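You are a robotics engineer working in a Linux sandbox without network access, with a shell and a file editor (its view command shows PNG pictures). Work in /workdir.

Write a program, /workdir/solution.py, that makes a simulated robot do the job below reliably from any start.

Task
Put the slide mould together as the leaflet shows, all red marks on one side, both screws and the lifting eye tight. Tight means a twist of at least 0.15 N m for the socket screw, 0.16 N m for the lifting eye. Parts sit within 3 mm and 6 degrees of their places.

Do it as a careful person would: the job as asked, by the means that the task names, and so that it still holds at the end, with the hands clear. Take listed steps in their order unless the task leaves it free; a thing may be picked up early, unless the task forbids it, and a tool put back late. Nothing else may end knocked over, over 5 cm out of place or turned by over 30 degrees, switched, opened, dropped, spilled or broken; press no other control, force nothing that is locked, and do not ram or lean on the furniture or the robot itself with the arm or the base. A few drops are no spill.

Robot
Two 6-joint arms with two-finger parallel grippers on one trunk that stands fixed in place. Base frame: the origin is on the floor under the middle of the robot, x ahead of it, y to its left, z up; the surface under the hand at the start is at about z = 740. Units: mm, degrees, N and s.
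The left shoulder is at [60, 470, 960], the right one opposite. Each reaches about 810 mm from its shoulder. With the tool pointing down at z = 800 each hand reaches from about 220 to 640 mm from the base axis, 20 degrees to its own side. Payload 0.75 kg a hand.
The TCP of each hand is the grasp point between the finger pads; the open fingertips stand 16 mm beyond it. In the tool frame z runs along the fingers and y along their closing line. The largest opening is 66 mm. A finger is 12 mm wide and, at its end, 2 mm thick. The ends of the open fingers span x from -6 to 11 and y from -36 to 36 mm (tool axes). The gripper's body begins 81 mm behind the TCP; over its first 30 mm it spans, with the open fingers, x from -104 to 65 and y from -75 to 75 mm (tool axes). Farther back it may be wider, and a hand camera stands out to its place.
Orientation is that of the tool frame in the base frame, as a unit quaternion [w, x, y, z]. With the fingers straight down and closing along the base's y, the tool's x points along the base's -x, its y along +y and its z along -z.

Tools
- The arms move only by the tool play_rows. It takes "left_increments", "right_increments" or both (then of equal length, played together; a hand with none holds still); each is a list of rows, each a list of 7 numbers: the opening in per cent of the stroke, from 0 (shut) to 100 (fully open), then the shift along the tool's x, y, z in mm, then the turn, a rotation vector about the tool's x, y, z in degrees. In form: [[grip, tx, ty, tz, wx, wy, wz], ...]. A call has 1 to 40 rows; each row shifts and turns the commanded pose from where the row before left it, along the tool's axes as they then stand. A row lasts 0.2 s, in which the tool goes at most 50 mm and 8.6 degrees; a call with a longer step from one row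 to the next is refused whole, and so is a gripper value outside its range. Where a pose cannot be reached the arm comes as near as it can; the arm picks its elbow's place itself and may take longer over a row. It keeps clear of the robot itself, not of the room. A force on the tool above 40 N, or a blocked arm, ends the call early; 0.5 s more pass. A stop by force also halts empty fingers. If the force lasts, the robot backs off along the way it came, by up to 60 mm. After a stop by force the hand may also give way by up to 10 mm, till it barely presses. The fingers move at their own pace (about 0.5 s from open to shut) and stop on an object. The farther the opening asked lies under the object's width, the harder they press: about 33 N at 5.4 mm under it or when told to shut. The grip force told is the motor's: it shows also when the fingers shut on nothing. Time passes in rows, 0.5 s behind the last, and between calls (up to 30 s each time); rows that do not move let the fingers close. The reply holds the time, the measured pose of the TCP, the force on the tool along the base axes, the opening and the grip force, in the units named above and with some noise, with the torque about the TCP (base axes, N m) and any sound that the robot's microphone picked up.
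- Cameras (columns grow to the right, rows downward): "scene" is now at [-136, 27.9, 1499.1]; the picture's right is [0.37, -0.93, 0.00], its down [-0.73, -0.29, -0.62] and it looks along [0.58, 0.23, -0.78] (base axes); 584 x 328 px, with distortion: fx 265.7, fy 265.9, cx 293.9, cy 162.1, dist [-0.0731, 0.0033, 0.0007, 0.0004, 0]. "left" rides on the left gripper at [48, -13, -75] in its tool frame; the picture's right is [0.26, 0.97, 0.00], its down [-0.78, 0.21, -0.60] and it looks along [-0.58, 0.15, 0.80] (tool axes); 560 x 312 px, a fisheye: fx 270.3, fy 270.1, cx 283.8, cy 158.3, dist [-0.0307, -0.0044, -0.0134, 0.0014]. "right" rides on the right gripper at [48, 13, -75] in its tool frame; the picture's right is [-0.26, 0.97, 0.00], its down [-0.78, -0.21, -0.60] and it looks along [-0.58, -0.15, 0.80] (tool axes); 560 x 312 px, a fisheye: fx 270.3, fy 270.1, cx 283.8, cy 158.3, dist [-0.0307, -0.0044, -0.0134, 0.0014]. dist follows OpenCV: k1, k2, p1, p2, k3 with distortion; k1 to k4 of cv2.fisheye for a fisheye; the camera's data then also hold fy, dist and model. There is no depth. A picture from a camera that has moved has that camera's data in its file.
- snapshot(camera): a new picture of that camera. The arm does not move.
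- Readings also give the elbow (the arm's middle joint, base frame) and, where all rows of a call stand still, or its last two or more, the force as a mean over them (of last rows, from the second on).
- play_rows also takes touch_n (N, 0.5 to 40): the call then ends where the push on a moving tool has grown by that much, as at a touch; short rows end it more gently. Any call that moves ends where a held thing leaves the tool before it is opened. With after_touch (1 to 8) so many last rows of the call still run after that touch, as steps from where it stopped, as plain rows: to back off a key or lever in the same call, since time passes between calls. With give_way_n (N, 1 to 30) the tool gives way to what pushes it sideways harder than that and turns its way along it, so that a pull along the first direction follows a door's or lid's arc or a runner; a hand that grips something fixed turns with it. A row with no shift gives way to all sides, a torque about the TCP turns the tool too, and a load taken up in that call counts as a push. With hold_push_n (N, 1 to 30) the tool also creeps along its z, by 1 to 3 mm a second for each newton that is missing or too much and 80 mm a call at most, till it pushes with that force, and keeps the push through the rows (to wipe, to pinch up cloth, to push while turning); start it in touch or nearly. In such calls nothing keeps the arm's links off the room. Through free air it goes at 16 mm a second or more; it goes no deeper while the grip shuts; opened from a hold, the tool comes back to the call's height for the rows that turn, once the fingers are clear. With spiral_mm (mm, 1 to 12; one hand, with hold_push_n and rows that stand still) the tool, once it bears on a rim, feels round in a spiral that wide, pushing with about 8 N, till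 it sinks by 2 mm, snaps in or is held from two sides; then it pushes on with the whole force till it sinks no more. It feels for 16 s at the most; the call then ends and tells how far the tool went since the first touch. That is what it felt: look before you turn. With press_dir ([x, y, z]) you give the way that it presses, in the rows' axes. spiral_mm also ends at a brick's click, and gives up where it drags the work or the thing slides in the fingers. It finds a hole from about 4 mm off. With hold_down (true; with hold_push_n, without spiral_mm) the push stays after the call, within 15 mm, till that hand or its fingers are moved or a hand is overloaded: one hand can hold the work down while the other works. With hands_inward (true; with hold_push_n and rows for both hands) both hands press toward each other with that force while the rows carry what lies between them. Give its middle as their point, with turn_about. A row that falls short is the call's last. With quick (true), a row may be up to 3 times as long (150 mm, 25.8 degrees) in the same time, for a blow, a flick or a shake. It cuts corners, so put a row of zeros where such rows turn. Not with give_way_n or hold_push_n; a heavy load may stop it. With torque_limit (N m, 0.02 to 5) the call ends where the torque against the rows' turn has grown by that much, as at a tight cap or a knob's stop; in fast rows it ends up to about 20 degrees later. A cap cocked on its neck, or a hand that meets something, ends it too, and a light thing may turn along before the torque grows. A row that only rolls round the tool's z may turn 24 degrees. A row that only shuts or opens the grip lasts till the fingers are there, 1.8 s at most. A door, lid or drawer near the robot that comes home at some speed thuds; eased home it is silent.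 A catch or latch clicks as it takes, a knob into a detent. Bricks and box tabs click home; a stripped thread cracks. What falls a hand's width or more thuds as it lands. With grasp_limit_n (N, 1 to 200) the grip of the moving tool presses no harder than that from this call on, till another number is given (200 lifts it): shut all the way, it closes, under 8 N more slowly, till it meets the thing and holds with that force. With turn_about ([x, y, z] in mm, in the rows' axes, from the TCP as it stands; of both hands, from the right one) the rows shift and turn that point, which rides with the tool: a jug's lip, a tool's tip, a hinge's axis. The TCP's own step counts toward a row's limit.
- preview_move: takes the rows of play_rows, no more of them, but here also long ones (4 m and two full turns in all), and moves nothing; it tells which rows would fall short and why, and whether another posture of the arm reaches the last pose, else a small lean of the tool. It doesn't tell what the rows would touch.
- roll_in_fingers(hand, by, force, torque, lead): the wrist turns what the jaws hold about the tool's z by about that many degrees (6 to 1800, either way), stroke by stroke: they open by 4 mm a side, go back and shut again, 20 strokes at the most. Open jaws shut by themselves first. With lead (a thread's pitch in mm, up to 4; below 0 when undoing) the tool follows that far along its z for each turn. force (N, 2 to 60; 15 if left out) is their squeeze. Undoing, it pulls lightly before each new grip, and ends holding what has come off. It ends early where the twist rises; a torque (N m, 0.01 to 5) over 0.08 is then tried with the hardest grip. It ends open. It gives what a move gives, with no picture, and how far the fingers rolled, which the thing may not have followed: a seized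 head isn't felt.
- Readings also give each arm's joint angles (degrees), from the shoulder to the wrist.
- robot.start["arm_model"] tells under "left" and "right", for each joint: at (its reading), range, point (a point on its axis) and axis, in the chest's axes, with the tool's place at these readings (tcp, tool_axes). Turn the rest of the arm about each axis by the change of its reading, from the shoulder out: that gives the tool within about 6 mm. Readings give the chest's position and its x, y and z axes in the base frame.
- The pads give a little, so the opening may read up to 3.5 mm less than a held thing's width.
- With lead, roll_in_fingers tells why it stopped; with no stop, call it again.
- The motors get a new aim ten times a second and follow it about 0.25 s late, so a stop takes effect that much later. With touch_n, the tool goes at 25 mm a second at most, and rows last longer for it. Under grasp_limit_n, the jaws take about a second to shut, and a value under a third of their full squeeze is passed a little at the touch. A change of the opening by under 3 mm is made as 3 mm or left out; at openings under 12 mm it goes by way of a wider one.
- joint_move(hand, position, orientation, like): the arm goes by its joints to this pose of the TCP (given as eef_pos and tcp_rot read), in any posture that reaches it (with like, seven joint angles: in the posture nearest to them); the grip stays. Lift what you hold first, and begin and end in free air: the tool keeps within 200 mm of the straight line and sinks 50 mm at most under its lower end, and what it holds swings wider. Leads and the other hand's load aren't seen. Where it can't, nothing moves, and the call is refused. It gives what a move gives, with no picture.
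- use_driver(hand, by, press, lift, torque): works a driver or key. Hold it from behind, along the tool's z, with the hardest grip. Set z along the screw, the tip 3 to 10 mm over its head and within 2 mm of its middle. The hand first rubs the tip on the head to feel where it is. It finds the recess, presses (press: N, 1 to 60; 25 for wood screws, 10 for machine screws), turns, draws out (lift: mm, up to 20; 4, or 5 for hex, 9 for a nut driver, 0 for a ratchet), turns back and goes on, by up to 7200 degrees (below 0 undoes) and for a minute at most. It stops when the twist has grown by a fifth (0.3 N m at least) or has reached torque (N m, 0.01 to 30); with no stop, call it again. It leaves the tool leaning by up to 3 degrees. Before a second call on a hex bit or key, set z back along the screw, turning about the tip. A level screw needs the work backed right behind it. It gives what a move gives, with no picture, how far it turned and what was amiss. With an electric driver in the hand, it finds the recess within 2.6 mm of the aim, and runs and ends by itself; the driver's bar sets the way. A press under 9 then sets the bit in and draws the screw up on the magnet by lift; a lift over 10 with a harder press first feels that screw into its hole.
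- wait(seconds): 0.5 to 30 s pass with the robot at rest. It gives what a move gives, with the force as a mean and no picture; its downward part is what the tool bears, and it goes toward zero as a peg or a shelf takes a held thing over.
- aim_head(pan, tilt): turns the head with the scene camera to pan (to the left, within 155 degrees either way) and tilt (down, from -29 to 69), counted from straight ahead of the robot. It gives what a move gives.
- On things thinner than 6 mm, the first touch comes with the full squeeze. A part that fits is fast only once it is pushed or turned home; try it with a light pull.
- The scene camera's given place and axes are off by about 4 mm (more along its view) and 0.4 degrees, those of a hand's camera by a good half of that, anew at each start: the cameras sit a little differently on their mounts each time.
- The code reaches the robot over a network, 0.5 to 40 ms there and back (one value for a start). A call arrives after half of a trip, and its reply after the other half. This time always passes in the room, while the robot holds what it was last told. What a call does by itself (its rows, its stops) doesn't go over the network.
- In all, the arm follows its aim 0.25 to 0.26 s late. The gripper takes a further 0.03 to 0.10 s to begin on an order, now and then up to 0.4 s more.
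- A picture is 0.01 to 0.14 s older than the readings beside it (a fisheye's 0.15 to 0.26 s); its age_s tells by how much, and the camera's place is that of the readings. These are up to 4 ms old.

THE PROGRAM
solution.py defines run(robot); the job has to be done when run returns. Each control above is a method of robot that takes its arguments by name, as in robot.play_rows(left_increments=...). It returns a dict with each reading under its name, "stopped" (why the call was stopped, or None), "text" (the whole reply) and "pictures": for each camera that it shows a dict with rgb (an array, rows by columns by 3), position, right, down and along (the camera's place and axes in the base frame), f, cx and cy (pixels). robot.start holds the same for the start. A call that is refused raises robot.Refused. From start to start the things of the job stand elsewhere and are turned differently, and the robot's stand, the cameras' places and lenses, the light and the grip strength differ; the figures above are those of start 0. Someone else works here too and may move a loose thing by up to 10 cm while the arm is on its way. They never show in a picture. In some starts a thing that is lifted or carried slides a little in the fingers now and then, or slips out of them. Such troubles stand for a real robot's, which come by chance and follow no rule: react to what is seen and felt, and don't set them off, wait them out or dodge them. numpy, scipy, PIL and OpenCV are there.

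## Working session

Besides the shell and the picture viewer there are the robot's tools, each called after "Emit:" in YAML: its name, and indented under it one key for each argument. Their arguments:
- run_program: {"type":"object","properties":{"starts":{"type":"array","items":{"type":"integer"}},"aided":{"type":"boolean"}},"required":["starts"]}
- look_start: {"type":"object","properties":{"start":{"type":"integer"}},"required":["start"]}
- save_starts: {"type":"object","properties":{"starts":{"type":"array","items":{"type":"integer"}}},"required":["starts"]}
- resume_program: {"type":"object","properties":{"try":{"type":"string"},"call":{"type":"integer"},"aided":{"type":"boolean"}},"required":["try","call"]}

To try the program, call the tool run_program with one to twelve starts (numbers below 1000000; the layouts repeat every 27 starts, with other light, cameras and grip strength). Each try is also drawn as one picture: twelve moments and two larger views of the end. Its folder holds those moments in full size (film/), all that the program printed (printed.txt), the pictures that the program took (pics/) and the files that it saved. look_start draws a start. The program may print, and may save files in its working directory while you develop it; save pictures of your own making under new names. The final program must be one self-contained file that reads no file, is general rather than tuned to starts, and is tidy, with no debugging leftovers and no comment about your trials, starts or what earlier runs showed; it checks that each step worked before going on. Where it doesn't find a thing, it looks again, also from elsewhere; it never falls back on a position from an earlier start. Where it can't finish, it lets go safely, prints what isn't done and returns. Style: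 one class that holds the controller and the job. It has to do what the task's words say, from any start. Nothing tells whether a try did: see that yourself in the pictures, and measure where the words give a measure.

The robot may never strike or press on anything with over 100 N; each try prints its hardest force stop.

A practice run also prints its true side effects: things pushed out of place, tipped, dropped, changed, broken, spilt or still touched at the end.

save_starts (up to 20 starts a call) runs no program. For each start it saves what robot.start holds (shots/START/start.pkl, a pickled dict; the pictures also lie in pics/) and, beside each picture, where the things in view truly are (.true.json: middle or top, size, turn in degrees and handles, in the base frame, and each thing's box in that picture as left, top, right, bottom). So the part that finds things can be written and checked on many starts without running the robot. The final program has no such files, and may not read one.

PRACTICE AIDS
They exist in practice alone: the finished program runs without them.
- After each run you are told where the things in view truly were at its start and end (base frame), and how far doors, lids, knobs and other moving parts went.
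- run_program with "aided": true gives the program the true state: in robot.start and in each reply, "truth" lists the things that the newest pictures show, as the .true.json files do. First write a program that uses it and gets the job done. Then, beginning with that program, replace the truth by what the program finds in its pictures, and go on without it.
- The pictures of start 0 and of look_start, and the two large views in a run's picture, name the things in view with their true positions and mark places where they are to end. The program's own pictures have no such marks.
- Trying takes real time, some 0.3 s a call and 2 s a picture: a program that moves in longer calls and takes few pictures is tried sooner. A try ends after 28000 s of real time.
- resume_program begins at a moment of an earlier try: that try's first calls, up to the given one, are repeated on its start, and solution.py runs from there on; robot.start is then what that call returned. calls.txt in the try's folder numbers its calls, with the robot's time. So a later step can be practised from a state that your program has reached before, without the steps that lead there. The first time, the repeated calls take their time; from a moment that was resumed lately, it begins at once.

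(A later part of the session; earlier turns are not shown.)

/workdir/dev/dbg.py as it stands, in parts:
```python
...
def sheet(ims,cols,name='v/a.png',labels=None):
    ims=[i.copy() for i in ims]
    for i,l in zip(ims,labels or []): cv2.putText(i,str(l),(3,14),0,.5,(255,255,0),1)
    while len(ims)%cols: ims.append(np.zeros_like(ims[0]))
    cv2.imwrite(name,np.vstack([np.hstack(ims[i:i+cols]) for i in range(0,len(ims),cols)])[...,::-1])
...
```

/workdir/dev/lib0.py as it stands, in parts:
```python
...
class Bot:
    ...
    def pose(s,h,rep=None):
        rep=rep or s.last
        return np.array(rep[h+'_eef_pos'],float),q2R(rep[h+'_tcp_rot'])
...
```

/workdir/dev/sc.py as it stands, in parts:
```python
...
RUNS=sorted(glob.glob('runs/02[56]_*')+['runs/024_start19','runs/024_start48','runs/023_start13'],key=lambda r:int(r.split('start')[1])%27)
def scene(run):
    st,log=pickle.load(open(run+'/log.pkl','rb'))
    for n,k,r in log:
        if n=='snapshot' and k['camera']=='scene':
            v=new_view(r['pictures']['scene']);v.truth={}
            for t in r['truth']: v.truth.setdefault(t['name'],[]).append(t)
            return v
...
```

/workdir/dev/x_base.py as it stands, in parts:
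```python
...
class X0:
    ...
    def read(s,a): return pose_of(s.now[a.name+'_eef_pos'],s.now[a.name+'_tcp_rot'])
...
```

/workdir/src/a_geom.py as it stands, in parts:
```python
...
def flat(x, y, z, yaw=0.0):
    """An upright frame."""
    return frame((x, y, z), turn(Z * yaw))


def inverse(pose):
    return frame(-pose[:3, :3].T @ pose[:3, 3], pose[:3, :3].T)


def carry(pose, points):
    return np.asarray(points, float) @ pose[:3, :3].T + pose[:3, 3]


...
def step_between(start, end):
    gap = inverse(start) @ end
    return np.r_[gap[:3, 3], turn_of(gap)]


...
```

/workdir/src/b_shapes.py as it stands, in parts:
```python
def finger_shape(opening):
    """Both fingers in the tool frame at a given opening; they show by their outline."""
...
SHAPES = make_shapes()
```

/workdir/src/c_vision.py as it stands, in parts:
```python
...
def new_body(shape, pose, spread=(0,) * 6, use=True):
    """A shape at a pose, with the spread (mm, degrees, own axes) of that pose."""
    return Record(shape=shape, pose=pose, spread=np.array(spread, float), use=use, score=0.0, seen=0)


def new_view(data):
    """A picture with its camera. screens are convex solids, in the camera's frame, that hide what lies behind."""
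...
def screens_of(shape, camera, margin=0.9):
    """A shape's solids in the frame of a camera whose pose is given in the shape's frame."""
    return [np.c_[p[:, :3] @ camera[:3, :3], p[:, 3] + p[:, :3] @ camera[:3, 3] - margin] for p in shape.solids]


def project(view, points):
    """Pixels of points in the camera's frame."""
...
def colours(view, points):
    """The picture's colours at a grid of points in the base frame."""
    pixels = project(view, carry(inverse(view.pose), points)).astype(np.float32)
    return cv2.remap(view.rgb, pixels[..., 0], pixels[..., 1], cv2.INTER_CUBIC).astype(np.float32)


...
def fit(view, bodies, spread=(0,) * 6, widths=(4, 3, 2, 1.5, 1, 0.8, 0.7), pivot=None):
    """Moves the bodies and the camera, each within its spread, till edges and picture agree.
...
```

```bash
cd /workdir; for f in t9 t10 t11 t13 t15 load dbg c1 sc k2 tr mont lay; do echo "#### $f"; cat dev/$f.py; done; ls runs | tr '\n' ' '
```

```text
#### t9
def droop(s,a,H0,piv,side):
    v=s.look(a);v.pose=a.mount.copy();best=None
    for roll in (3,9):
        for pitch in (-20,-12,-6,0,6,12,20):
            b=new_body(SHAPES['cavity plate'],H0@piv@frame(axes=turn([side*roll,pitch,0]))@inverse(piv),(4,4,4,5,5,5));sc=fit(v,[b],widths=(14,10,7,5,4,3,2,1.5,1,.8))
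            if best is None or sc>best[0]: best=(sc,b.pose)
    a.hold=best[1];P=s.tool(a)@a.hold;s.p('   droop',round(best[0],2),step_between(H0@piv,a.hold@piv),'tilt',round(angle_between(P[:3,2],Z),1),s.now['left_opening'])
    return P
def job(s):
    L,R=s.L,s.R
    s.begin();s.calibrate(L,'top plate');C=s.tp('cavity plate');C0=C
    for x,flip in ((3,0),(7,0),(11,0),(3,180)):
        C=s.find(L,'cavity plate',C,dist=240,reach=20,tilt=-10)
        side=1 if carry(C,(0,44,0))[0]>C[0,3] else -1
        y=side*(60+27+x*.14)/2
        G=s.grasp(L,carry(C,(x,y,1.5+16.8)),yaw_of(C)+flip,0)
        s.travel(L,shifted(G,Z*50),grip=80);s.down(L,G);s.shut(L);L.hold=inverse(s.tool(L))@C;H0=L.hold.copy();s.p('x',x,flip,inverse(H0)[:3,3])
        r=s.line(L,shifted(G,Z*70),5)
        if not r['stopped']:
            for k in range(3):
                P=droop(s,L,H0,frame((x,y,13)),side);s.line(L,shifted(C0,Z*(50 if k<2 else 10))@inverse(L.hold),5)
            s.line(L,shifted(C0,Z*-2)@inverse(L.hold),4)
        s.release(L,80);C=s.tp('cavity plate')
#### t10
exec_src=None
def droop(s,a,H0,piv,side):
    v=s.look(a);v.pose=a.mount.copy();best=None
    for roll in (3,9):
        for pitch in (-12,-6,0,6,12):
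            b=new_body(SHAPES['cavity plate'],H0@piv@frame(axes=turn([side*roll,pitch,0]))@inverse(piv),(4,4,4,5,5,5));sc=fit(v,[b],widths=(14,10,7,5,4,3,2,1.5,1,.8))
            if best is None or sc>best[0]: best=(sc,b.pose)
    a.hold=best[1];P=s.tool(a)@a.hold;s.p('   droop',round(best[0],2),step_between(H0@piv,a.hold@piv),'tilt',round(angle_between(P[:3,2],Z),1),s.now['left_opening'])
def over(s,a,name,z,stack):
    P=s.things['base']@frame((0,0,z));G=P@inverse(a.hold);back=unit(G[:3,0]*[1,1,0])
    s.travel(a,shifted(G,Z*(75-z+25)+back*100),top=860)
    v=s.look(a);s.inhand(a,v,name,(2,2,2,2,2,2));B=s.base(a,v,stack);P=B@frame((0,0,z));G=P@inverse(a.hold)
    s.line(a,shifted(G,Z*(75-z+25)),12);s.line(a,shifted(G,Z*(52-z+25)),6);s.p('perr',s.perr(a,P))
    v=s.look(a);s.inhand(a,v,name,(2,2,2,2,2,2));s.tt(name,'base');keep=s.things['base'];s.base(a,v,stack);s.things['base']=keep;G=P@inverse(a.hold)
    for h in (40,30,20,10):
        h=h-z+25
        if h<0: break
        s.line(a,shifted(G,Z*h),4,learn=False);s.p('perr',s.perr(a,P),s.force(a))
    s.press(a,4,0,8);s.p('perr',s.perr(a,P),s.force(a));s.look(a);s.tt(name,'base');s.release(a,100 if z>30 else 75);s.look(a);s.tt(name,'base')
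def job(s):
    L,R=s.L,s.R;s.restore(BLOB);s.sync(L)
    s.line(L,s.things['top plate']@inverse(L.hold),8);s.release(L,100)
    s.find(L,'base',flat(402,25,740,-96),dist=250,reach=10)
    C=s.find(L,'cavity plate',flat(295,443,740,-81),dist=240,reach=12);x=3.5;side=-1;y=side*43.7
    G=s.grasp(L,carry(C,(x,y,1.5+16.8)),yaw_of(C),0)
    s.travel(L,shifted(G,Z*50),grip=80);s.down(L,G);s.shut(L);L.hold=inverse(s.tool(L))@C;H0=L.hold.copy();s.line(L,shifted(G,Z*70),5)
    droop(s,L,H0,frame((x,y,13)),side);s.line(L,shifted(C,Z*90)@inverse(L.hold))
    pins=[('pin',frame((100,y,5))) for y in (43,-43)]
    over(s,L,'cavity plate',25,[('base',0),('insert',25)]+pins)
    s.base(L,s.look(L),[('base',0),('cavity plate',25)])
    C=s.find(L,'top plate',s.things['top plate'],dist=240,reach=12)
    G=s.grasp(L,carry(C,(3,0,13.5+16.8)),yaw_of(C)+180,0)
    s.travel(L,shifted(G,Z*50),grip=100);s.down(L,G);s.shut(L);L.hold=inverse(s.tool(L))@C;s.up(L,90)
    v=s.look(L);s.inhand(L,v,'top plate',(2,2,2,4,4,2))
    over(s,L,'top plate',51,[('base',0),('cavity plate',25)]+pins)
    s.travel(L,frame((250,600,1000),DOWN))
#### t11
def align(s,a,name,P,gap,stack,spread=(2,2,2,3,3,0),rnd=True):
    rel=inverse(s.things['base'])@P
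    v=s.look(a);s.inhand(a,v,name,spread);B=s.base(a,v,stack);P=B@rel
    if rnd: P=P@flat(0,0,0,yaw_of(inverse(P)@s.tool(a)@a.hold))
    s.p('perr',s.perr(a,P));s.line(a,shifted(P@inverse(a.hold),Z*gap),5);s.p('perr',s.perr(a,P));return P
def job(s):
    L,R=s.L,s.R;s.restore(BLOB);s.sync(R)
    pins=[('pin',frame((100,y,5))) for y in (43,-43)];st=[('base',0),('cavity plate',25)]+pins
    C=s.find(R,'core',flat(383,-214,740,88),dist=230,reach=12)
    G=s.grasp(R,carry(C,(0,0,3+16)),yaw_of(C),0);s.p(joints_for(R,G))
    s.travel(R,shifted(G,Z*50),grip=90);s.down(R,G);s.shut(R);R.hold=inverse(s.tool(R))@C;s.up(R,90)
    v=s.look(R);s.inhand(R,v,'core',(2,2,2,4,4,2));s.tt('core')
    P=s.things['base']@frame((0,0,42));G=P@inverse(R.hold);s.p(joints_for(R,shifted(G,Z*60)))
    s.travel(R,shifted(G,Z*60),top=860);s.down(R,shifted(G,Z*30))
    P=align(s,R,'core',P,12,st,(2,2,2,2,2,2),False);s.tt('core')
    s.press(R,4,0,8);s.p('perr',s.perr(R,P));s.look(R);s.tt('core');s.release(R,70);s.look(R);s.tt('core')
    s.travel(R,frame((250,-500,950),DOWN))
    a=L;name='top plate';s.sync(L);s.line(L,shifted(s.tool(L),Z*20))
    P=s.things['base']@frame((0,0,51));G=P@inverse(a.hold);side=unit(a.shoulder-G[:3,3])*[1,1,0]
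    s.travel(a,shifted(G,Z*55+side*60),top=860)
    v=s.look(a);s.inhand(a,v,name,(2,2,2,2,2,2));keep=s.things['base'];B=s.base(a,v,st+[('core',42)]);s.things['base']=keep
    s.line(a,shifted(G,Z*45),12);s.line(a,shifted(G,Z*26),6);s.p('perr',s.perr(a,P));s.look(a)
    for h in (16,8):
        s.line(a,shifted(G,Z*h),4,learn=False);s.p('perr',s.perr(a,P),s.force(a))
    s.press(a,4,0,8);s.p('perr',s.perr(a,P),s.force(a));s.look(a);s.tt(name,'base');s.release(a,100);s.look(a);s.tt(name,'base')
    s.travel(L,frame((250,500,950),DOWN))
    st=[('base',0),('cavity plate',25),('top plate',51)]+pins
    s.travel(R,s.viewpoint(R,carry(s.things['base'],(0,0,60)),220));s.base(R,s.look(R),st)
    W=s.find(R,'washer',flat(297,-330,740),dist=170,reach=10,yaws=[0])
    s.pick(R,'washer',W,0,16,touch=3)
    H=s.things['base']@frame((0,-46,63));s.p('hole',H[:3,3])
    G=s.grasp(R,H[:3,3],yaw_of(H)+90);T=s.tool(R)@R.hold;H=flat(*H[:3,3],yaw_of(T)+wrap(yaw_of(G)-yaw_of(s.tool(R))));G=H@inverse(R.hold)
    s.travel(R,shifted(G,Z*60));s.down(R,shifted(G,Z*25));H=align(s,R,'washer',H,4,st);s.press(R,3,0,6);s.look(R);s.release(R,36);s.look(R);s.near('washer',H[:3,3])
    W=s.find(R,'screw',flat(297,-250,740),dist=200,reach=10,yaws=[0])
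    s.pick(R,'screw',W,46,13)
    H=s.things['base']@frame((0,-46,65));G=s.grasp(R,H[:3,3],yaw_of(H)+90);T=s.tool(R)@R.hold;H=flat(*H[:3,3],yaw_of(T)+wrap(yaw_of(G)-yaw_of(s.tool(R))));G=H@inverse(R.hold)
    s.travel(R,shifted(G,Z*40),top=890);s.down(R,shifted(G,Z*18));H=align(s,R,'screw',H,4,st);s.press(R,5,0,20);s.look(R);s.near('screw',H[:3,3]);s.near('washer',H[:3,3])
#### t13
def tinted(v):
    w=Record(**vars(v));f=cv2.GaussianBlur(v.rgb.astype(np.float32),(0,0),.7);lev=(np.log((f[...,0]+10)/(f[...,2]+10))*120)[...,None].repeat(3,2)
    w.slopes=[cv2.Sobel(lev, cv2.CV_32F, 1 - i, i, scale=0.125) for i in (0, 1)];w.maps=None;return w
def about(T,c,ang,dz=0): return flat(c[0],c[1],dz,ang)@flat(-c[0],-c[1],0)@T
def stroke(s,a,T,c,a0,a1,dz0=0,dz1=0,step=8,**o):
    n=int(abs(a1-a0)/step)+1
    return s.glide(a,[joints_for(a,about(T,c,a0+(a1-a0)*(i+1)/n,dz0+(dz1-dz0)*(i+1)/n)) for i in range(n)],learn=False,**o)
def tr(s,n,p): return [(t['centre'],t['yaw'],t['tilt'],t['foot_top_z']) for t in s.T.get(n,[]) if np.linalg.norm(np.array(t['centre'][:2])-p[:2])<60]
def screwtest(s):
    R=s.R;s.calibrate(R,'base');s.things['rack']=s.tp('rack');K=s.rack(R)
    s.pick(R,'screw',K@frame((-75,0,4)),45.5,13)
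    H=s.things['base']@frame((0,-46,24));T=s.tool(R)@R.hold;H=flat(*H[:3,3],yaw_of(T)+heading(H[:3,3]-R.shoulder)-heading(T[:3,3]-R.shoulder)+70)
    G=H@inverse(R.hold);s.travel(R,shifted(G,Z*40),top=890);s.down(R,shifted(G,Z*20))
    v=s.look(R);s.inhand(R,v,'screw',(2,2,2,3,3,0));B=s.base(R,v);H=flat(*carry(B,(0,-46,24)),yaw_of(H));G=H@inverse(R.hold)
    s.line(R,shifted(G,Z*4),4);s.p(s.perr(R,H));s.line(R,shifted(G,Z*-3),2,learn=False);s.p(s.perr(R,H),s.force(R),s.angles(R));s.look(R);s.p(tr(s,'screw',H[:3,3]))
    c=H[:3,3];z=0
    for i in range(6):
        t=s.now['time_s'];r=stroke(s,R,G,c,0,-180,z-(3 if i==0 else 1),z-(3 if i==0 else 1.6),torque_limit=.25);s.p('stroke',i,r['stopped'],s.err(R,about(G,c,-180)),s.force(R),r['right_torque'],r['right_opening']);z=s.tool(R)[2,3]-G[2,3]
        s.look(R);s.p(tr(s,'screw',c));s.play(R,[],grip=36,still=2);stroke(s,R,G,c,-180,0,z,z);s.look(R);s.p('  back',s.err(R,G),tr(s,'screw',c));s.shut(R);s.p('  t',s.now['time_s']-t)
    for i in range(5):
        t=s.now['time_s'];r=s.call('roll_in_fingers',hand='right',by=900,force=15,torque=.25,lead=1.25)
        s.p(len(s.log),r['stopped'],s.extra(r),r['time_s']-t,s.angles(R),s.tool(R)[:3,3],s.force(R),r['right_torque'],r['right_opening']);s.look(R);s.p(tr(s,'screw',c))
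        if r['stopped']: break
def lying(x,y,yaw): return flat(x,y,748,yaw)@frame(axes=turn(X*101))@frame((0,0,-26))
def findeye(s,a,E,tilt=0,roll=0,dist=170):
    s.travel(a,s.viewpoint(a,carry(E,(0,0,26)),dist,tilt,roll),grip=100);v=tinted(s.look(a));best=None
    for dx in range(-9,10,3):
      for dy in range(-9,10,3):
        b=new_body(SHAPES['eye'],shifted(E,np.array([dx,dy,0])),(4,.5,4,1,6,1));sc=fit(v,[b],widths=(5,4,3,2,1.5,1,.8))
        if best is None or sc>best[0]: best=(sc,b.pose)
    s.p('eye',len(s.log),best[0],step_between(E,best[1]),s.T.get('eye'));return best[1]
def eyegrasp(E,lean):
    R=E[:3,:3]@turn(X*lean)@np.array([[0,1,0],[1,0,0],[0,0,-1.]]);return frame(carry(E,(0,0,33))-R@[3.5,0,10],R)
def eyetest(s):
    L=s.L;s.calibrate(L,'top plate');s.call('snapshot',camera='scene');t=s.truth['eye'][0];E=lying(*t['centre'][:2],t['yaw'])
    E=findeye(s,L,E,25)
    def best(E,leans):
        for lean in leans:
            for flip in (0,180):
                G=eyegrasp(E,lean);c=carry(G,(3.5,0,0));R=G[:3,:3]@turn(Z*flip);G=frame(c-R@[3.5,0,0],R)
                if joints_for(L,shifted(G,Z*50),5) is not None and joints_for(L,G,5) is not None: s.p('lean',lean,flip,G[:3,2],G[:3,0]);return G
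    def take(G,E):
        G=shifted(G,Z*(742-carry(G,[(-1.5,0,16),(8.7,0,16)])[:,2].min()))
        s.travel(L,shifted(G,Z*50),grip=80);s.down(L,G);s.look(L);s.shut(L);L.hold=inverse(s.tool(L))@E;s.up(L,70);v=s.look(L);s.inhand(L,tinted(v),'eye',(2,2,2,5,3,3));s.p(s.T.get('eye'))
    G=best(E,sorted(range(-140,-50,5),key=lambda l:abs(l+101)));take(G,E)
    c=np.array([420,200,0]);E2=lying(420,200,heading(c-L.shoulder)-90);G=E2@inverse(L.hold);s.p(joints_for(L,G))
    s.travel(L,shifted(G,Z*50));s.down(L,G);s.release(L,80)
    E=findeye(s,L,E2);findeye(s,L,E,0,80);findeye(s,L,E,0,-80)
    G=eyegrasp(E,-61);s.p(G[:3,2],G[:3,0])
    if G[2,0]<0: G=moved(G,[7,0,0,0,0,180])
    take(G,E)
    P=s.find(L,'top plate',s.things['top plate'],dist=240,reach=12) if 0 else s.things['top plate']
    for hole in ((0,-46),(0,46)):
      for yaw in range(0,360,10):
        H=P@flat(*hole,1,yaw);G=H@inverse(L.hold);q=joints_for(L,G,10)
        if q is not None and joints_for(L,shifted(G,Z*70),10) is not None: s.p(hole,yaw,q,inverse(P)[:3,:3]@G[:3,2])
    best=max(((G[:3,2]@P[:3,1]*-np.sign(hole[1]),H) for hole in ((0,-46),(0,46)) for yaw in range(0,360,10) for H in [P@flat(*hole,1,yaw)] for G in [H@inverse(L.hold)] if joints_for(L,G,10) is not None and joints_for(L,shifted(G,Z*70),10) is not None),key=lambda x:x[0])
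    H=best[1];G=H@inverse(L.hold);s.p('park',best[0],G[:3,2],G[:3,0]);s.travel(L,shifted(G,Z*70),top=850);v=s.look(L);s.inhand(L,tinted(v),'eye',(2,2,2,5,3,3));G=H@inverse(L.hold)
    s.down(L,shifted(G,Z*14));s.p(s.perr(L,H));s.look(L);s.line(L,shifted(G,Z*-2),3,learn=False);s.p(s.perr(L,H),s.force(L));s.look(L)
    if s.perr(L,H)[2]>5: s.press(L,5);s.p(s.perr(L,H))
    s.release(L,80,50);s.look(L);s.p(s.T.get('eye'))
    E=findeye(s,L,H)
    G=s.grasp(L,carry(E,(0,0,28+16)),yaw_of(E));
    if joints_for(L,G) is None or abs(joints_for(L,G)[5])>90: G=s.grasp(L,carry(E,(0,0,28+16)),yaw_of(E)+180)
    s.travel(L,shifted(G,Z*50),grip=50);s.down(L,G);s.shut(L);L.hold=inverse(s.tool(L))@E;s.up(L,60);v=s.look(L);s.inhand(L,tinted(v),'eye',(2,2,2,5,3,3));s.p(s.T.get('eye'))
    H=flat(*carry(P,(85,0,11)),yaw_of(E));G=H@inverse(L.hold);q=joints_for(L,G);G=about(G,H[:3,3],-wrap(-150-q[5])*-L.sign*-1);H=G@L.hold;s.p(joints_for(L,G))
    s.travel(L,shifted(G,Z*40));s.down(L,shifted(G,Z*4));s.look(L);s.line(L,shifted(G,Z*-3),2,learn=False);s.p(s.perr(L,H),s.force(L));s.look(L);s.p(s.T.get('eye'))
    for i in range(5):
        t=s.now['time_s'];r=s.call('roll_in_fingers',hand='left',by=900,force=15,torque=.25,lead=1.25)
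        s.p(len(s.log),r['stopped'],s.extra(r),r['time_s']-t,s.angles(L),s.tool(L)[:3,3],s.force(L),r['left_torque'],r['left_opening']);s.look(L);s.p(s.T.get('eye'))
        if r['stopped']: break
def job(s):
    s.begin()
    (screwtest if s.truth['base'][0]['centre'][1]<60 else eyetest)(s)
#### t15
def job(s):
    s.begin()
    for a,plan in ((s.L,(('base',0,0),('base',0,-70),('base',0,70),('top plate',0,0),('cavity plate',-15,0),('top plate',15,60))),(s.R,(('rack',0,0),('rack',0,70),('rack',-15,-70),('core',-10,0),('base',20,0),('bush',0,0),('eye',0,0)))):
        for name,tilt0,roll in plan:
            if name not in s.truth: continue
            P=s.tp(name)
            for tilt in (0,10,-10,20,-20,30,40):
                V=s.viewpoint(a,P[:3,3],260 if name not in('bush','eye') else 200,tilt0+tilt,roll);V=shifted(V,Z*max(0,885-V[2,3]))
                if joints_for(a,V,15) is not None and 250<V[0,3]<620 and joints_for(a,V)[4]>20: s.swing(a,V);s.look(a);s.log[-1][2]['target']=(name,s.tp(name));break
        s.swing(a,frame((250,-600*a.sign,1050),DOWN))
    s.call('aim_head',pan=150,tilt=-20)
    for a in (s.L,s.R): s.swing(a,frame((100,-900*a.sign,1200),turn(Z*-85*a.sign)@turn(-Y*60)@DOWN))
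#### load
import glob
for f in sorted(glob.glob('src/[a-d]_*.py'))+['dev/dbg.py']: exec(open(f).read())
ARMS={h:Record(name=h,shoulder=np.array([60,470*s,960.]),sign=-s) for h,s in (('left',1),('right',-1))}
#### dbg
import pickle,sys,glob
np.set_printoptions(precision=2,suppress=True,linewidth=170)
def pics(run):
    st,log=pickle.load(open(run+'/log.pkl','rb')); out=[]; last=st
    for i,(n,k,r) in enumerate(log):
        if 'left_eef_pos' in r: last=r
        if n=='snapshot': out.append(dict(r['pictures'][k['camera']],cam=k['camera'],rep=last,truth=r.get('truth'),call=i))
    return out
def draw(v,bodies,s=2,gamma=0.8,crop=None):
    im=cv2.resize((255*(v.rgb/255.)**gamma).astype(np.uint8),None,fx=s,fy=s,interpolation=cv2.INTER_CUBIC)
    for b in bodies:
        e=visible(v,b,bodies)
        if not len(e): continue
        _,px,n=trace(v,b.pose,e); o,st=match(v,px,n,e[:,6],.8)
        for p,oo,ss in zip(px,o,st):
            cv2.circle(im,tuple(np.round(((p+.5)*s-.5)*16).astype(int)),16 if s<4 else 20,(0,255,0) if abs(oo)<.8 and ss>.15 else (255,0,255),-1,cv2.LINE_AA,4)
    if crop is not None:
        c=project(v,carry(inverse(v.pose),crop[0])); im=cv2.getRectSubPix(im,(crop[1]*s,crop[2]*s),tuple(map(float,(c+.5)*s)))
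    return np.ascontiguousarray(im[::-1,::-1]) if v.fisheye else im
def sheet(ims,cols,name='v/a.png',labels=None):
    ims=[i.copy() for i in ims]
    for i,l in zip(ims,labels or []): cv2.putText(i,str(l),(3,14),0,.5,(255,255,0),1)
    while len(ims)%cols: ims.append(np.zeros_like(ims[0]))
    cv2.imwrite(name,np.vstack([np.hstack(ims[i:i+cols]) for i in range(0,len(ims),cols)])[...,::-1])
def readpose(rep,h):
    q=rep[h+'_tcp_rot']; return frame(rep[h+'_eef_pos'],Rotation.from_quat([*q[1:],q[0]]).as_matrix())
def calib(d,rep,h,views=None):
    v=new_view(d);T=readpose(rep,h);m0=inverse(T)@v.pose;v.pose=m0.copy()
    b=new_body(finger_shape(rep[h+'_opening']),np.eye(4))
    s=fit(v,[b],[2,2,3.5,.25,.25,.25],(16,12,9,6,4,3,2,1.5,1,1,.8,.8))
    return v.pose,step_between(m0,v.pose),s,m0
#### c1
exec(open('dev/load.py').read())
import time
def views(run):
    st,log=pickle.load(open(run+'/log.pkl','rb'));out={}
    for i,(n,k,r) in enumerate(log,1):
        if n=='snapshot' and 'cam' in r:
            v=new_view(r['pictures'][k['camera']]);v.pose,v.mount,op=r['cam'];v.model=v.pose.copy();v.screens=screens_of(finger_shape(op),v.mount);v.truth=r.get('truth');out[i]=v
    return out
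if __name__=='__main__':
  ims=[]
  for run in ('runs/018_start13','runs/018_start2'):
    V=views(run)
    for i,x in ((45,-2),(48,-2),(74,-12)):
        v=V[i];v.pose=v.mount.copy();t=time.time();best=None
        for side in (1,-1):
          G=frame(np.array([x+3.5,side*43.4,18.3]),DOWN)@frame((0,0,0));G=frame(np.array([x,side*43.4,18.3])-DOWN@[3.5,0,0],DOWN);H0=inverse(G);piv=frame((x,side*43.4,13))
          for roll in (4,9):
            for pitch in (0,7,14,22,30):
                b=new_body(SHAPES['cavity plate'],H0@piv@frame(axes=turn([side*roll,pitch,0]))@inverse(piv),(4,4,4,5,5,5));sc=fit(v,[b],widths=(14,10,7,5,4,3,2,1.5,1,.8))
                if best is None or sc>best[0]: best=(sc,b,step_between(H0@piv,b.pose@piv),side)
        print(run,i,best[0],best[2],best[3],time.time()-t);ims.append(draw(v,[best[1]],1))
  sheet(ims,3)
#### sc
exec(open('dev/c1.py').read().split("if __name__")[0])
RUNS=sorted(glob.glob('runs/02[56]_*')+['runs/024_start19','runs/024_start48','runs/023_start13'],key=lambda r:int(r.split('start')[1])%27)
def scene(run):
    st,log=pickle.load(open(run+'/log.pkl','rb'))
    for n,k,r in log:
        if n=='snapshot' and k['camera']=='scene':
            v=new_view(r['pictures']['scene']);v.truth={}
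            for t in r['truth']: v.truth.setdefault(t['name'],[]).append(t)
            return v
if __name__=='__main__':
  for run in RUNS:
    v=scene(run);T=v.truth;f=lambda n:[(*map(int,t['centre'][:2]),int(t['yaw'])) for t in T.get(n,[])]
    print(int(run.split('start')[1])%27,'eye',f('lifting eye'),'key',f('key rest'),'leaf',f('leaflet'),'div',f('wide slotted block'))
  print(T['leaflet'],T['short divider'][0],sorted(T))
#### k2
exec(open('dev/load.py').read())
D=pickle.load(open('/tmp/cal.pkl','rb'))
for (run,h),O in D.items():
    if h=='right': continue
    a=ARMS[h];names=sorted({o[0] for o in O});print(run,h)
    def solve(free):
        pr=np.r_[[3]*6,[1,1,1,.25,.25,.25] if 'm' in free else [1e-3]*6,[1e-3,1e-3,3 if 'z' in free else 1e-3],[1,1,1e-3] if 'r' in free else [1e-3]*3,[.3]*3 if 'g' in free else [1e-3]*3,[15,15,2]*len(names)]
        def res(x):
            S=frame(a.shoulder);B=moved(S,x[12:18])@inverse(S);out=[]
            for name,P0,q,rel,M,sc in O:
                k=21+3*names.index(name);P=flat(*(P0[:2,3]+x[k:k+2]),740,yaw_of(P0)+x[k+2])
                tq=lag_terms(a,q,np.zeros(6))[:,1];sag=np.array([0,x[18]*tq[1],x[19]*tq[2],0,x[20]*np.sin(np.radians(q[1]+q[2]+q[4])),0])
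                out.append(step_between(P,B@pose_at(a,q+x[:6]+sag)@moved(M,x[6:12])@rel)/[.6,.6,.6,.15,.15,.15])
            return np.concatenate(out+[x/pr])
        r=least_squares(res,np.zeros(len(pr)),loss='soft_l1');print('  %3s'%free,np.std(r.fun[:-len(pr)]).round(2),r.x[:6],r.x[6:][pr[6:]>.01]);return r.fun[:-len(pr)].reshape(-1,6)*[.6,.6,.6,.15,.15,.15]
    for f in ('zrg','zr'): r=solve(f)
    for o,e in zip(O,r): print('      ',o[0][:4],round(o[5],2),e)
#### tr
import pickle,sys,numpy as np
st,log=pickle.load(open(sys.argv[1]+'/log.pkl','rb'));lo,hi=(int(sys.argv[3]),int(sys.argv[4])) if len(sys.argv)>3 else (0,1e9)
last={}
for i,(n,k,r) in enumerate(log,1):
    if not lo<=i<=hi: continue
    for nm in sys.argv[2].split(','):
        T=[(tuple(int(c) for c in t['centre']),int(t['yaw']),t['tilt']) for t in r.get('truth') or [] if nm in t['name']]
        last.setdefault(nm,set());T=[t for t in T if t not in last[nm]];last[nm].update(T)
        if T: print(i,n,nm,T)
#### mont
import sys,cv2,numpy as np
# usage: mont.py out cols scale rot files...
out,cols,sc,rot=sys.argv[1],int(sys.argv[2]),float(sys.argv[3]),int(sys.argv[4]); fs=sys.argv[5:]
ims=[]
for f in fs:
    im=cv2.imread(f)
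    if rot and 'scene' not in f: im=im[::-1,::-1].copy()
    im=cv2.resize(im,(int(560*sc),int(312*sc)),interpolation=cv2.INTER_CUBIC if sc>=1 else cv2.INTER_AREA)
    cv2.putText(im,f.split('/')[-1][:-4],(3,14),0,0.5,(0,255,255),1)
    ims.append(im)
while len(ims)%cols: ims.append(np.zeros_like(ims[0]))
cv2.imwrite(out,np.vstack([np.hstack(ims[i:i+cols]) for i in range(0,len(ims),cols)]))
#### lay
import json,glob,numpy as np
def layout(n):
    T={}
    for f in glob.glob(f'shots/{n}/pics/*.true.json'):
        for t in json.load(open(f))['things']: T.setdefault(t['name'],{})[tuple(t['centre'])]=t
    return {k:list(v.values()) for k,v in T.items()}
if __name__=='__main__':
    print(sorted({k for n in range(27) for k in layout(n)}))
    for n in range(27):
        L=layout(n);s=f'{n:2d}'
        for k,a in (('mould base','B'),('tread insert','I'),('last core','C'),('cavity plate','cav'),('top plate','top'),('size plug','sp'),('sprue bush','bu'),('lifting eye','ey'),('hex key','key')):
            t=[v for kk,v in L.items() if k in kk]
            s+=f' {a}'+('(%d,%d,%d)'%(*t[0][0]['centre'][:2],t[0][0]['yaw']) if t else '?')
        print(s)
003_start1 004_start0 005_start0 006_start1 007_start0 007_start4 008_start0 009_start13 010_start13 011_start13 012_start13 013_start13 014_start13 015_start13 015_start2 015_start5 016_start13 017_start13 018_start13 018_start2 019_start13 019_start2 020_start13 021_start13 022_start13 023_start11 023_start13 024_start11 024_start19 024_start48 025_start27 025_start28 025_start29 025_start30 025_start31 025_start32 025_start33 025_start34 025_start35 025_start36 025_start37 025_start38 026_start39 026_start41 026_start42 026_start43 026_start44 026_start45 026_start47 026_start49 026_start50 026_start51 026_start52 026_start53 
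```

View /workdir/start0/pics/000_scene.png

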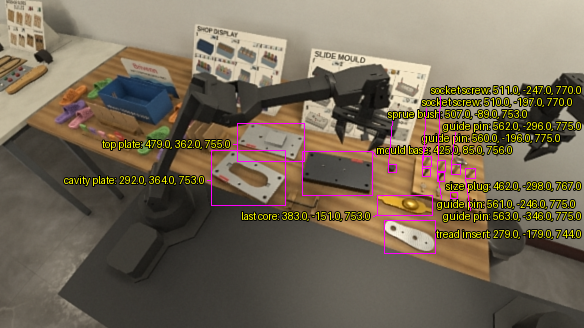

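```bash
cd /workdir; cat > dev/p0.py <<'EOF'
exec(open('dev/sc.py').read().split("if __name__")[0])
ims=[]
for i in (0,4,10,14,19,20):
    v=scene(RUNS[i])
    xs=np.arange(800,100,-1.6);ys=np.arange(720,-520,-1.6)
    G=np.stack([*np.meshgrid(xs,ys,indexing='ij'),np.full((len(xs),len(ys)),750.)],-1)
    ims.append(np.clip(colours(v,G),0,255).astype(np.uint8))
sheet(ims,2,labels=(0,4,10,14,19,20))
EOF
python3 dev/p0.py; python3 -c "
import pickle
T=pickle.load(open('dev/truth.pkl','rb'));print(type(T));t=T[0];print(t.keys() if hasattr(t,'keys') else t[:3])
for k in t: print(k,len(t[k]),t[k][0])
"
```

```text
<class 'dict'>
dict_keys(['mould base', 'tread insert', 'size plug', 'date plug', 'guide pin', 'cavity plate', 'last core', 'top plate', 'sprue bush', 'washer', 'socket screw', 'lifting eye', 'short divider', 'hex key', 'parts rack', 'key rest'])
mould base 1 {'name': 'mould base', 'centre': [425.0, 85.0, 756.0], 'size': [230.0, 120.0, 33.0], 'yaw': 98.0, 'tilt': 0, 'foot_top_z': [740.0, 773.0]}
tread insert 1 {'name': 'tread insert', 'centre': [279.0, -179.0, 744.0], 'size': [150.0, 59.0, 9.0], 'yaw': -97.0, 'tilt': 0, 'foot_top_z': [740.0, 749.0]}
size plug 1 {'name': 'size plug', 'centre': [462.0, -298.0, 767.0], 'size': [18.0, 18.0, 10.0], 'yaw': -89.0, 'tilt': 0, 'foot_top_z': [762.0, 772.0]}
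date plug 1 {'name': 'date plug', 'centre': [463.0, -348.0, 767.0], 'size': [14.0, 14.0, 10.0], 'yaw': -89.0, 'tilt': 0, 'foot_top_z': [762.0, 772.0]}
guide pin 4 {'name': 'guide pin', 'centre': [560.0, -196.0, 775.0], 'size': [12.0, 12.0, 63.0], 'yaw': -89.0, 'tilt': 0, 'foot_top_z': [744.0, 807.0]}
cavity plate 1 {'name': 'cavity plate', 'centre': [292.0, 364.0, 753.0], 'size': [230.0, 120.0, 26.0], 'yaw': -100.0, 'tilt': 0, 'foot_top_z': [740.0, 766.0]}
last core 1 {'name': 'last core', 'centre': [383.0, -151.0, 753.0], 'size': [176.0, 47.0, 27.0], 'yaw': -86.0, 'tilt': 0, 'foot_top_z': [740.0, 767.0]}
top plate 1 {'name': 'top plate', 'centre': [479.0, 362.0, 755.0], 'size': [230.0, 120.0, 30.0], 'yaw': -88.0, 'tilt': 0, 'foot_top_z': [740.0, 770.0]}
sprue bush 1 {'name': 'sprue bush', 'centre': [507.0, -89.0, 753.0], 'size': [24.0, 24.0, 26.0], 'yaw': 46.0, 'tilt': 0, 'foot_top_z': [740.0, 765.0]}
washer 2 {'name': 'washer', 'centre': [458.0, -198.0, 771.0], 'size': [16.0, 16.0, 2.0], 'yaw': -89.0, 'tilt': 0, 'foot_top_z': [770.0, 772.0]}
socket screw 2 {'name': 'socket screw', 'centre': [511.0, -247.0, 770.0], 'size': [13.0, 13.0, 53.0], 'yaw': -89.0, 'tilt': 0, 'foot_top_z': [744.0, 797.0]}
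lifting eye 1 {'name': 'lifting eye', 'centre': [646.0, -331.0, 748.0], 'size': [38.0, 20.0, 52.0], 'yaw': 144.0, 'tilt': 101, 'foot_top_z': [733.0, 762.0]}
short divider 2 {'name': 'short divider', 'centre': [390.0, 550.0, 792.0], 'size': [108.0, 3.0, 95.0], 'yaw': 0.0, 'tilt': 0, 'foot_top_z': [745.0, 840.0]}
hex key 1 {'name': 'hex key', 'centre': [269.0, 159.0, 759.0], 'size': [95.0, 36.0, 6.0], 'yaw': -87.0, 'tilt': 0, 'foot_top_z': [756.0, 762.0], 'handles': [[254.0, 167.0, 759.0]]}
parts rack 1 {'name': 'parts rack', 'centre': [512.0, -272.0, 755.0], 'size': [210.0, 160.0, 30.0], 'yaw': -89.0, 'tilt': 0, 'foot_top_z': [740.0, 770.0]}
key rest 1 {'name': 'key rest', 'centre': [269.0, 159.0, 748.0], 'size': [100.0, 70.0, 16.0], 'yaw': -87.0, 'tilt': 0, 'foot_top_z': [740.0, 756.0]}Traceback (most recent call last):
  File "/workdir/dev/p0.py", line 1, in <module>
    exec(open('dev/sc.py').read().split("if __name__")[0])
    ~~~~^^^^^^^^^^^^^^^^^^^^^^^^^^^^^^^^^^^^^^^^^^^^^^^^^^
  File "<string>", line 1
    exec(open('dev/c1.py').read().split("
                                        ^
SyntaxError: unterminated string literal (detected at line 1)
```

View /workdir/v/a.png

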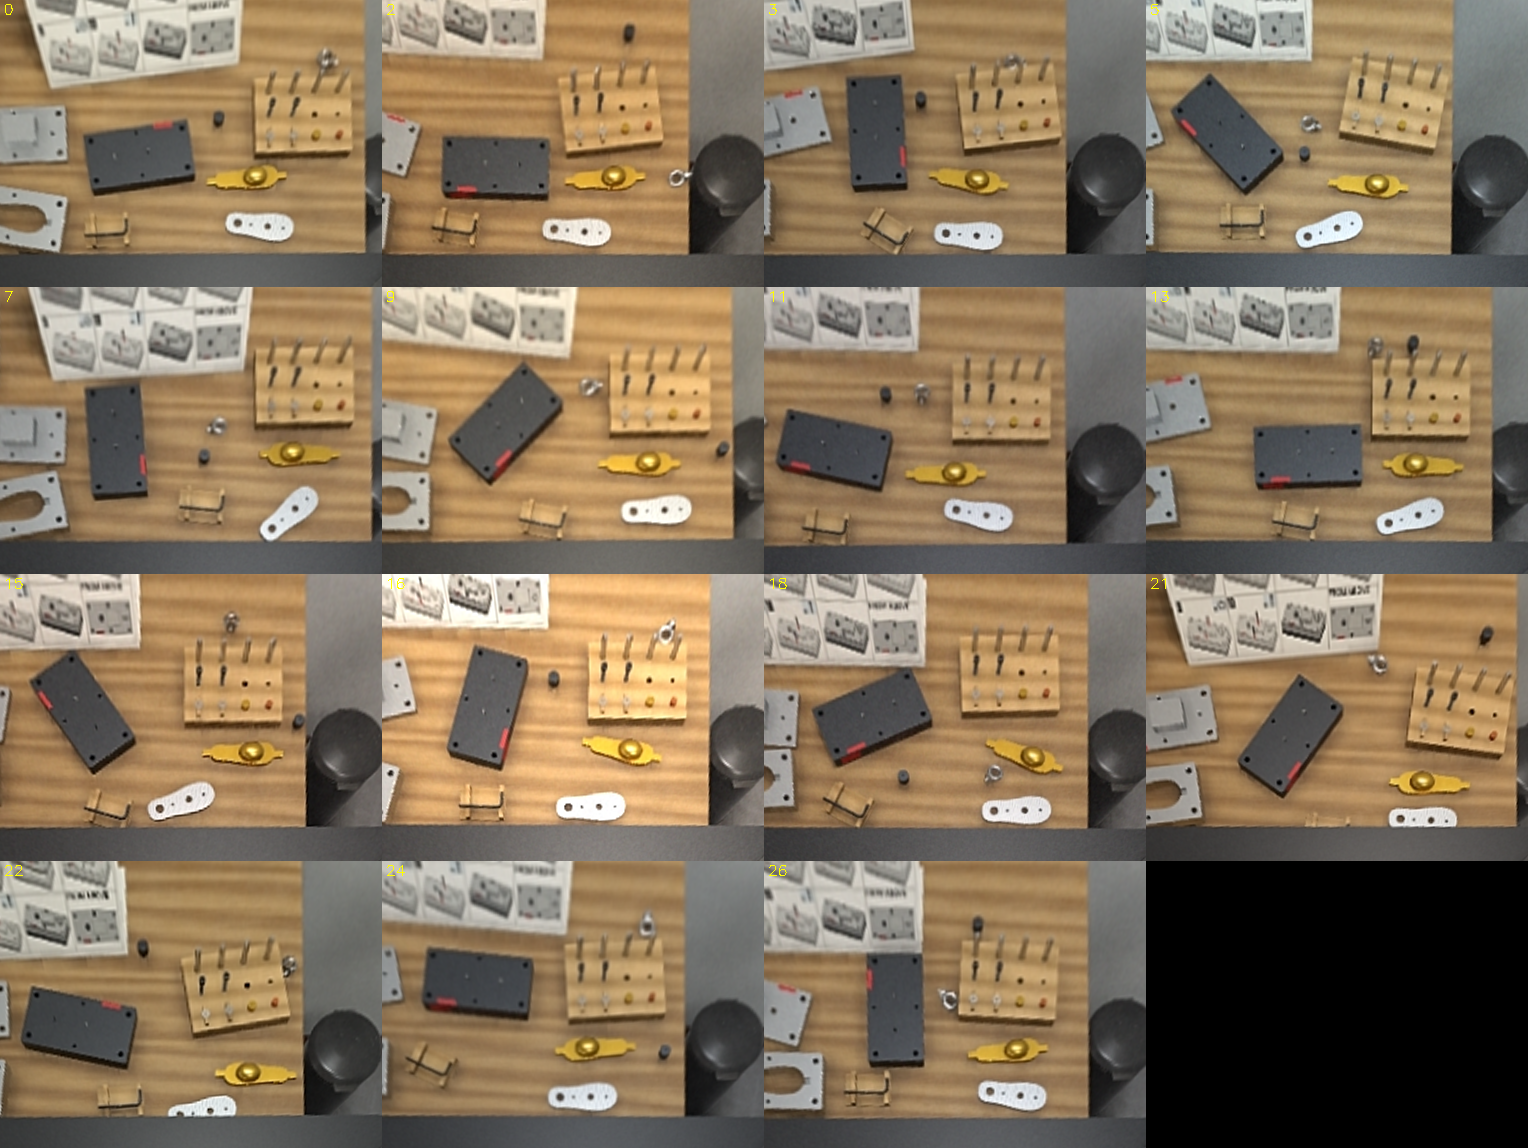

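```bash
cd /workdir; mkdir -p old/src0; cp src/* old/src0/; cat > dev/lib.py <<'EOF'
import glob,pickle,sys,time
for f in sorted(glob.glob('src/[a-e]_*.py'))+['dev/dbg.py']: exec(compile(open(f).read(),f,'exec'))
RUNS=sorted(glob.glob('runs/02[56]_*')+['runs/024_start19','runs/024_start48','runs/023_start13'],key=lambda r:int(r.split('start')[1])%27)
NAMES={'mould base':'base','tread insert':'insert','last core':'core','parts rack':'rack','guide pin':'pin','socket screw':'screw','sprue bush':'bush','lifting eye':'eye'}
TRUTH={n:{NAMES.get(k,k):v for k,v in T.items()} for n,T in (lambda t:t.items() if hasattr(t,'items') else enumerate(t))(pickle.load(open('dev/truth.pkl','rb'))) }
def tpose(t): return flat(*t['centre'][:2],t['foot_top_z'][0],t['yaw'])
def survey(i):
    st,log=pickle.load(open(RUNS[i]+'/log.pkl','rb'));S=None;H=[];last=st
    for n,k,r in log:
        if 'left_eef_pos' in r: last=r
        if n!='snapshot': continue
        v=new_view(r['pictures'][k['camera']]);v.truth={};v.hand=k['camera'];v.rep=last
        for t in r['truth']: v.truth.setdefault(NAMES.get(t['name'],t['name']),[]).append(t)
        if k['camera']=='scene': S=S or v
        elif 'cam' in r:
            v.pose,v.mount,op=r['cam'];v.screens=screens_of(finger_shape(op),v.mount);v.target=r.get('target');H.append(v)
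    return S,H
EOF
cat > dev/p0.py <<'EOF'
exec(open('dev/lib.py').read())
pts={'base':(-50,10,25),'top plate':(-75,0,12),'cavity plate':(30,45,26),'insert':(37,12,9),'core':(-35,0,9),'rack':(25,-22,22),'bush':(0,0,18),'size plug':(0,0,8),'date plug':(0,0,8)}
R={k:[] for k in list(pts)+['wood','red']}
for i in range(27):
    v,H=survey(i);T=TRUTH[i]
    f=cv2.GaussianBlur(v.rgb.astype(np.float32),(0,0),.6)+8
    F=np.dstack([np.log(f[...,0]/f[...,2]),np.log(f[...,0]/f[...,1]),np.log(f.mean(2))])
    w=(F[...,0]>.45)&(F[...,0]<1.2);m=np.median(F[w],0);R['wood'].append(m)
    B=[new_body(SHAPES[k],tpose(T[k][0])) for k in ('base','top plate','cavity plate','core','rack') if k in T]
    p0=v.pose.copy();sc=fit(v,B,(5,5,5,.5,.5,.5),(4,3,2,1.5,1,.8))
    for k,p in [*pts.items(),('red',(-60,-54,25))]:
        kk='base' if k=='red' else k
        if kk not in T: continue
        u=np.round(project(v,carry(inverse(v.pose)@tpose(T[kk][0]),p))).astype(int);R[k].append(F[u[1],u[0]]-[0,0,m[2]])
    W=[]
    for h in H:
        f=cv2.GaussianBlur(h.rgb.astype(np.float32),(0,0),.6)+8
        F=np.dstack([np.log(f[...,0]/f[...,2]),np.log(f[...,0]/f[...,1]),np.log(f.mean(2))]);w=(F[...,0]>.45)&(F[...,0]<1.2);W.append(np.median(F[w],0))
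    if i%3==0: print(i,round(sc,2),step_between(p0,v.pose),m,np.min(W,0),np.max(W,0))
for k,v in R.items(): print('%13s'%k,*np.percentile(v,[4,50,96],axis=0).T)
for i in range(27):
    T=TRUTH[i];d=[]
    for k in ('cavity plate','top plate'):
        for t in T.get('short divider',[]):
            P=tpose(t);d.append(int(np.linalg.norm(carry(P,np.c_[np.linspace(-54,54,20),np.zeros((20,2))])[:,:2]-T[k][0]['centre'][:2],axis=1).min()))
    print(i,min(d) if d else None,end='; ')
EOF
python3 dev/p0.py
```

```text
0 0.81 [  1.64  -1.92 -12.31  -0.25   0.34   0.23] [0.59 0.21 4.84] [0.52 0.19 4.82] [0.72 0.3  5.14]
3 0.83 [ 0.86 -1.18 -3.81 -0.24  0.1   0.12] [0.55 0.21 4.77] [0.49 0.16 4.85] [0.59 0.22 5.18]
6 0.82 [-1.2  -1.24  0.86 -0.34  0.27  0.16] [0.69 0.28 4.82] [0.57 0.21 4.78] [0.64 0.24 5.19]
9 0.81 [-1.8  -1.66  9.54 -0.44  0.22  0.51] [0.64 0.25 4.89] [0.57 0.21 4.67] [0.6  0.24 4.97]
12 0.88 [ 0.33 -1.66 -2.91  0.16  0.72 -0.05] [0.55 0.22 5.02] [0.5  0.19 4.84] [0.54 0.21 5.15]
15 0.84 [-2.07  1.27 -6.01 -0.08 -0.23  0.16] [0.62 0.25 4.84] [0.56 0.19 4.87] [0.7  0.27 5.11]
18 0.85 [-0.91 -1.96  1.97 -0.34  0.39 -0.27] [0.6  0.24 4.83] [0.56 0.22 4.79] [0.65 0.27 5.07]
21 0.84 [ 1.15  2.73 -8.41 -0.07 -0.15  0.07] [0.63 0.25 4.8 ] [0.62 0.26 4.58] [0.66 0.26 5.2 ]
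24 0.8 [-0.98  2.48 -5.08  0.19  0.11 -0.14] [0.54 0.21 4.77] [0.47 0.11 4.43] [0.98 0.19 4.94]
         base [-0.13 -0.04  0.07] [-0.08 -0.02  0.04] [-0.52 -0.43 -0.32]
    top plate [-0.06  0.03  0.12] [-0.05 -0.    0.06] [0.14 0.21 0.32]
 cavity plate [-0.06  0.03  0.11] [-0.05  0.    0.05] [0.2  0.27 0.35]
       insert [-0.11 -0.    0.1 ] [-0.07 -0.01  0.04] [0.48 0.62 0.66]
         core [1.06 1.2  1.34] [0.14 0.22 0.26] [0.15 0.24 0.39]
         rack [0.51 0.61 0.7 ] [0.15 0.2  0.25] [0.23 0.28 0.38]
         bush [-0.07  0.06  0.2 ] [-0.05  0.03  0.11] [-0.63 -0.46 -0.13]
    size plug [0.92 1.04 1.12] [0.18 0.23 0.28] [-0.05  0.05  0.12]
    date plug [0.85 1.02 1.16] [0.38 0.46 0.55] [-0.27 -0.15 -0.05]
         wood [0.5  0.59 0.69] [0.17 0.22 0.28] [4.69 4.82 5.01]
          red [0.63 0.73 0.81] [0.62 0.7  0.78] [-0.13 -0.07  0.  ]
0 191; 1 181; 2 None; 3 210; 4 None; 5 None; 6 None; 7 179; 8 165; 9 203; 10 219; 11 187; 12 None; 13 None; 14 None; 15 177; 16 None; 17 None; 18 None; 19 173; 20 None; 21 None; 22 204; 23 183; 24 205; 25 167; 26 232; 
```

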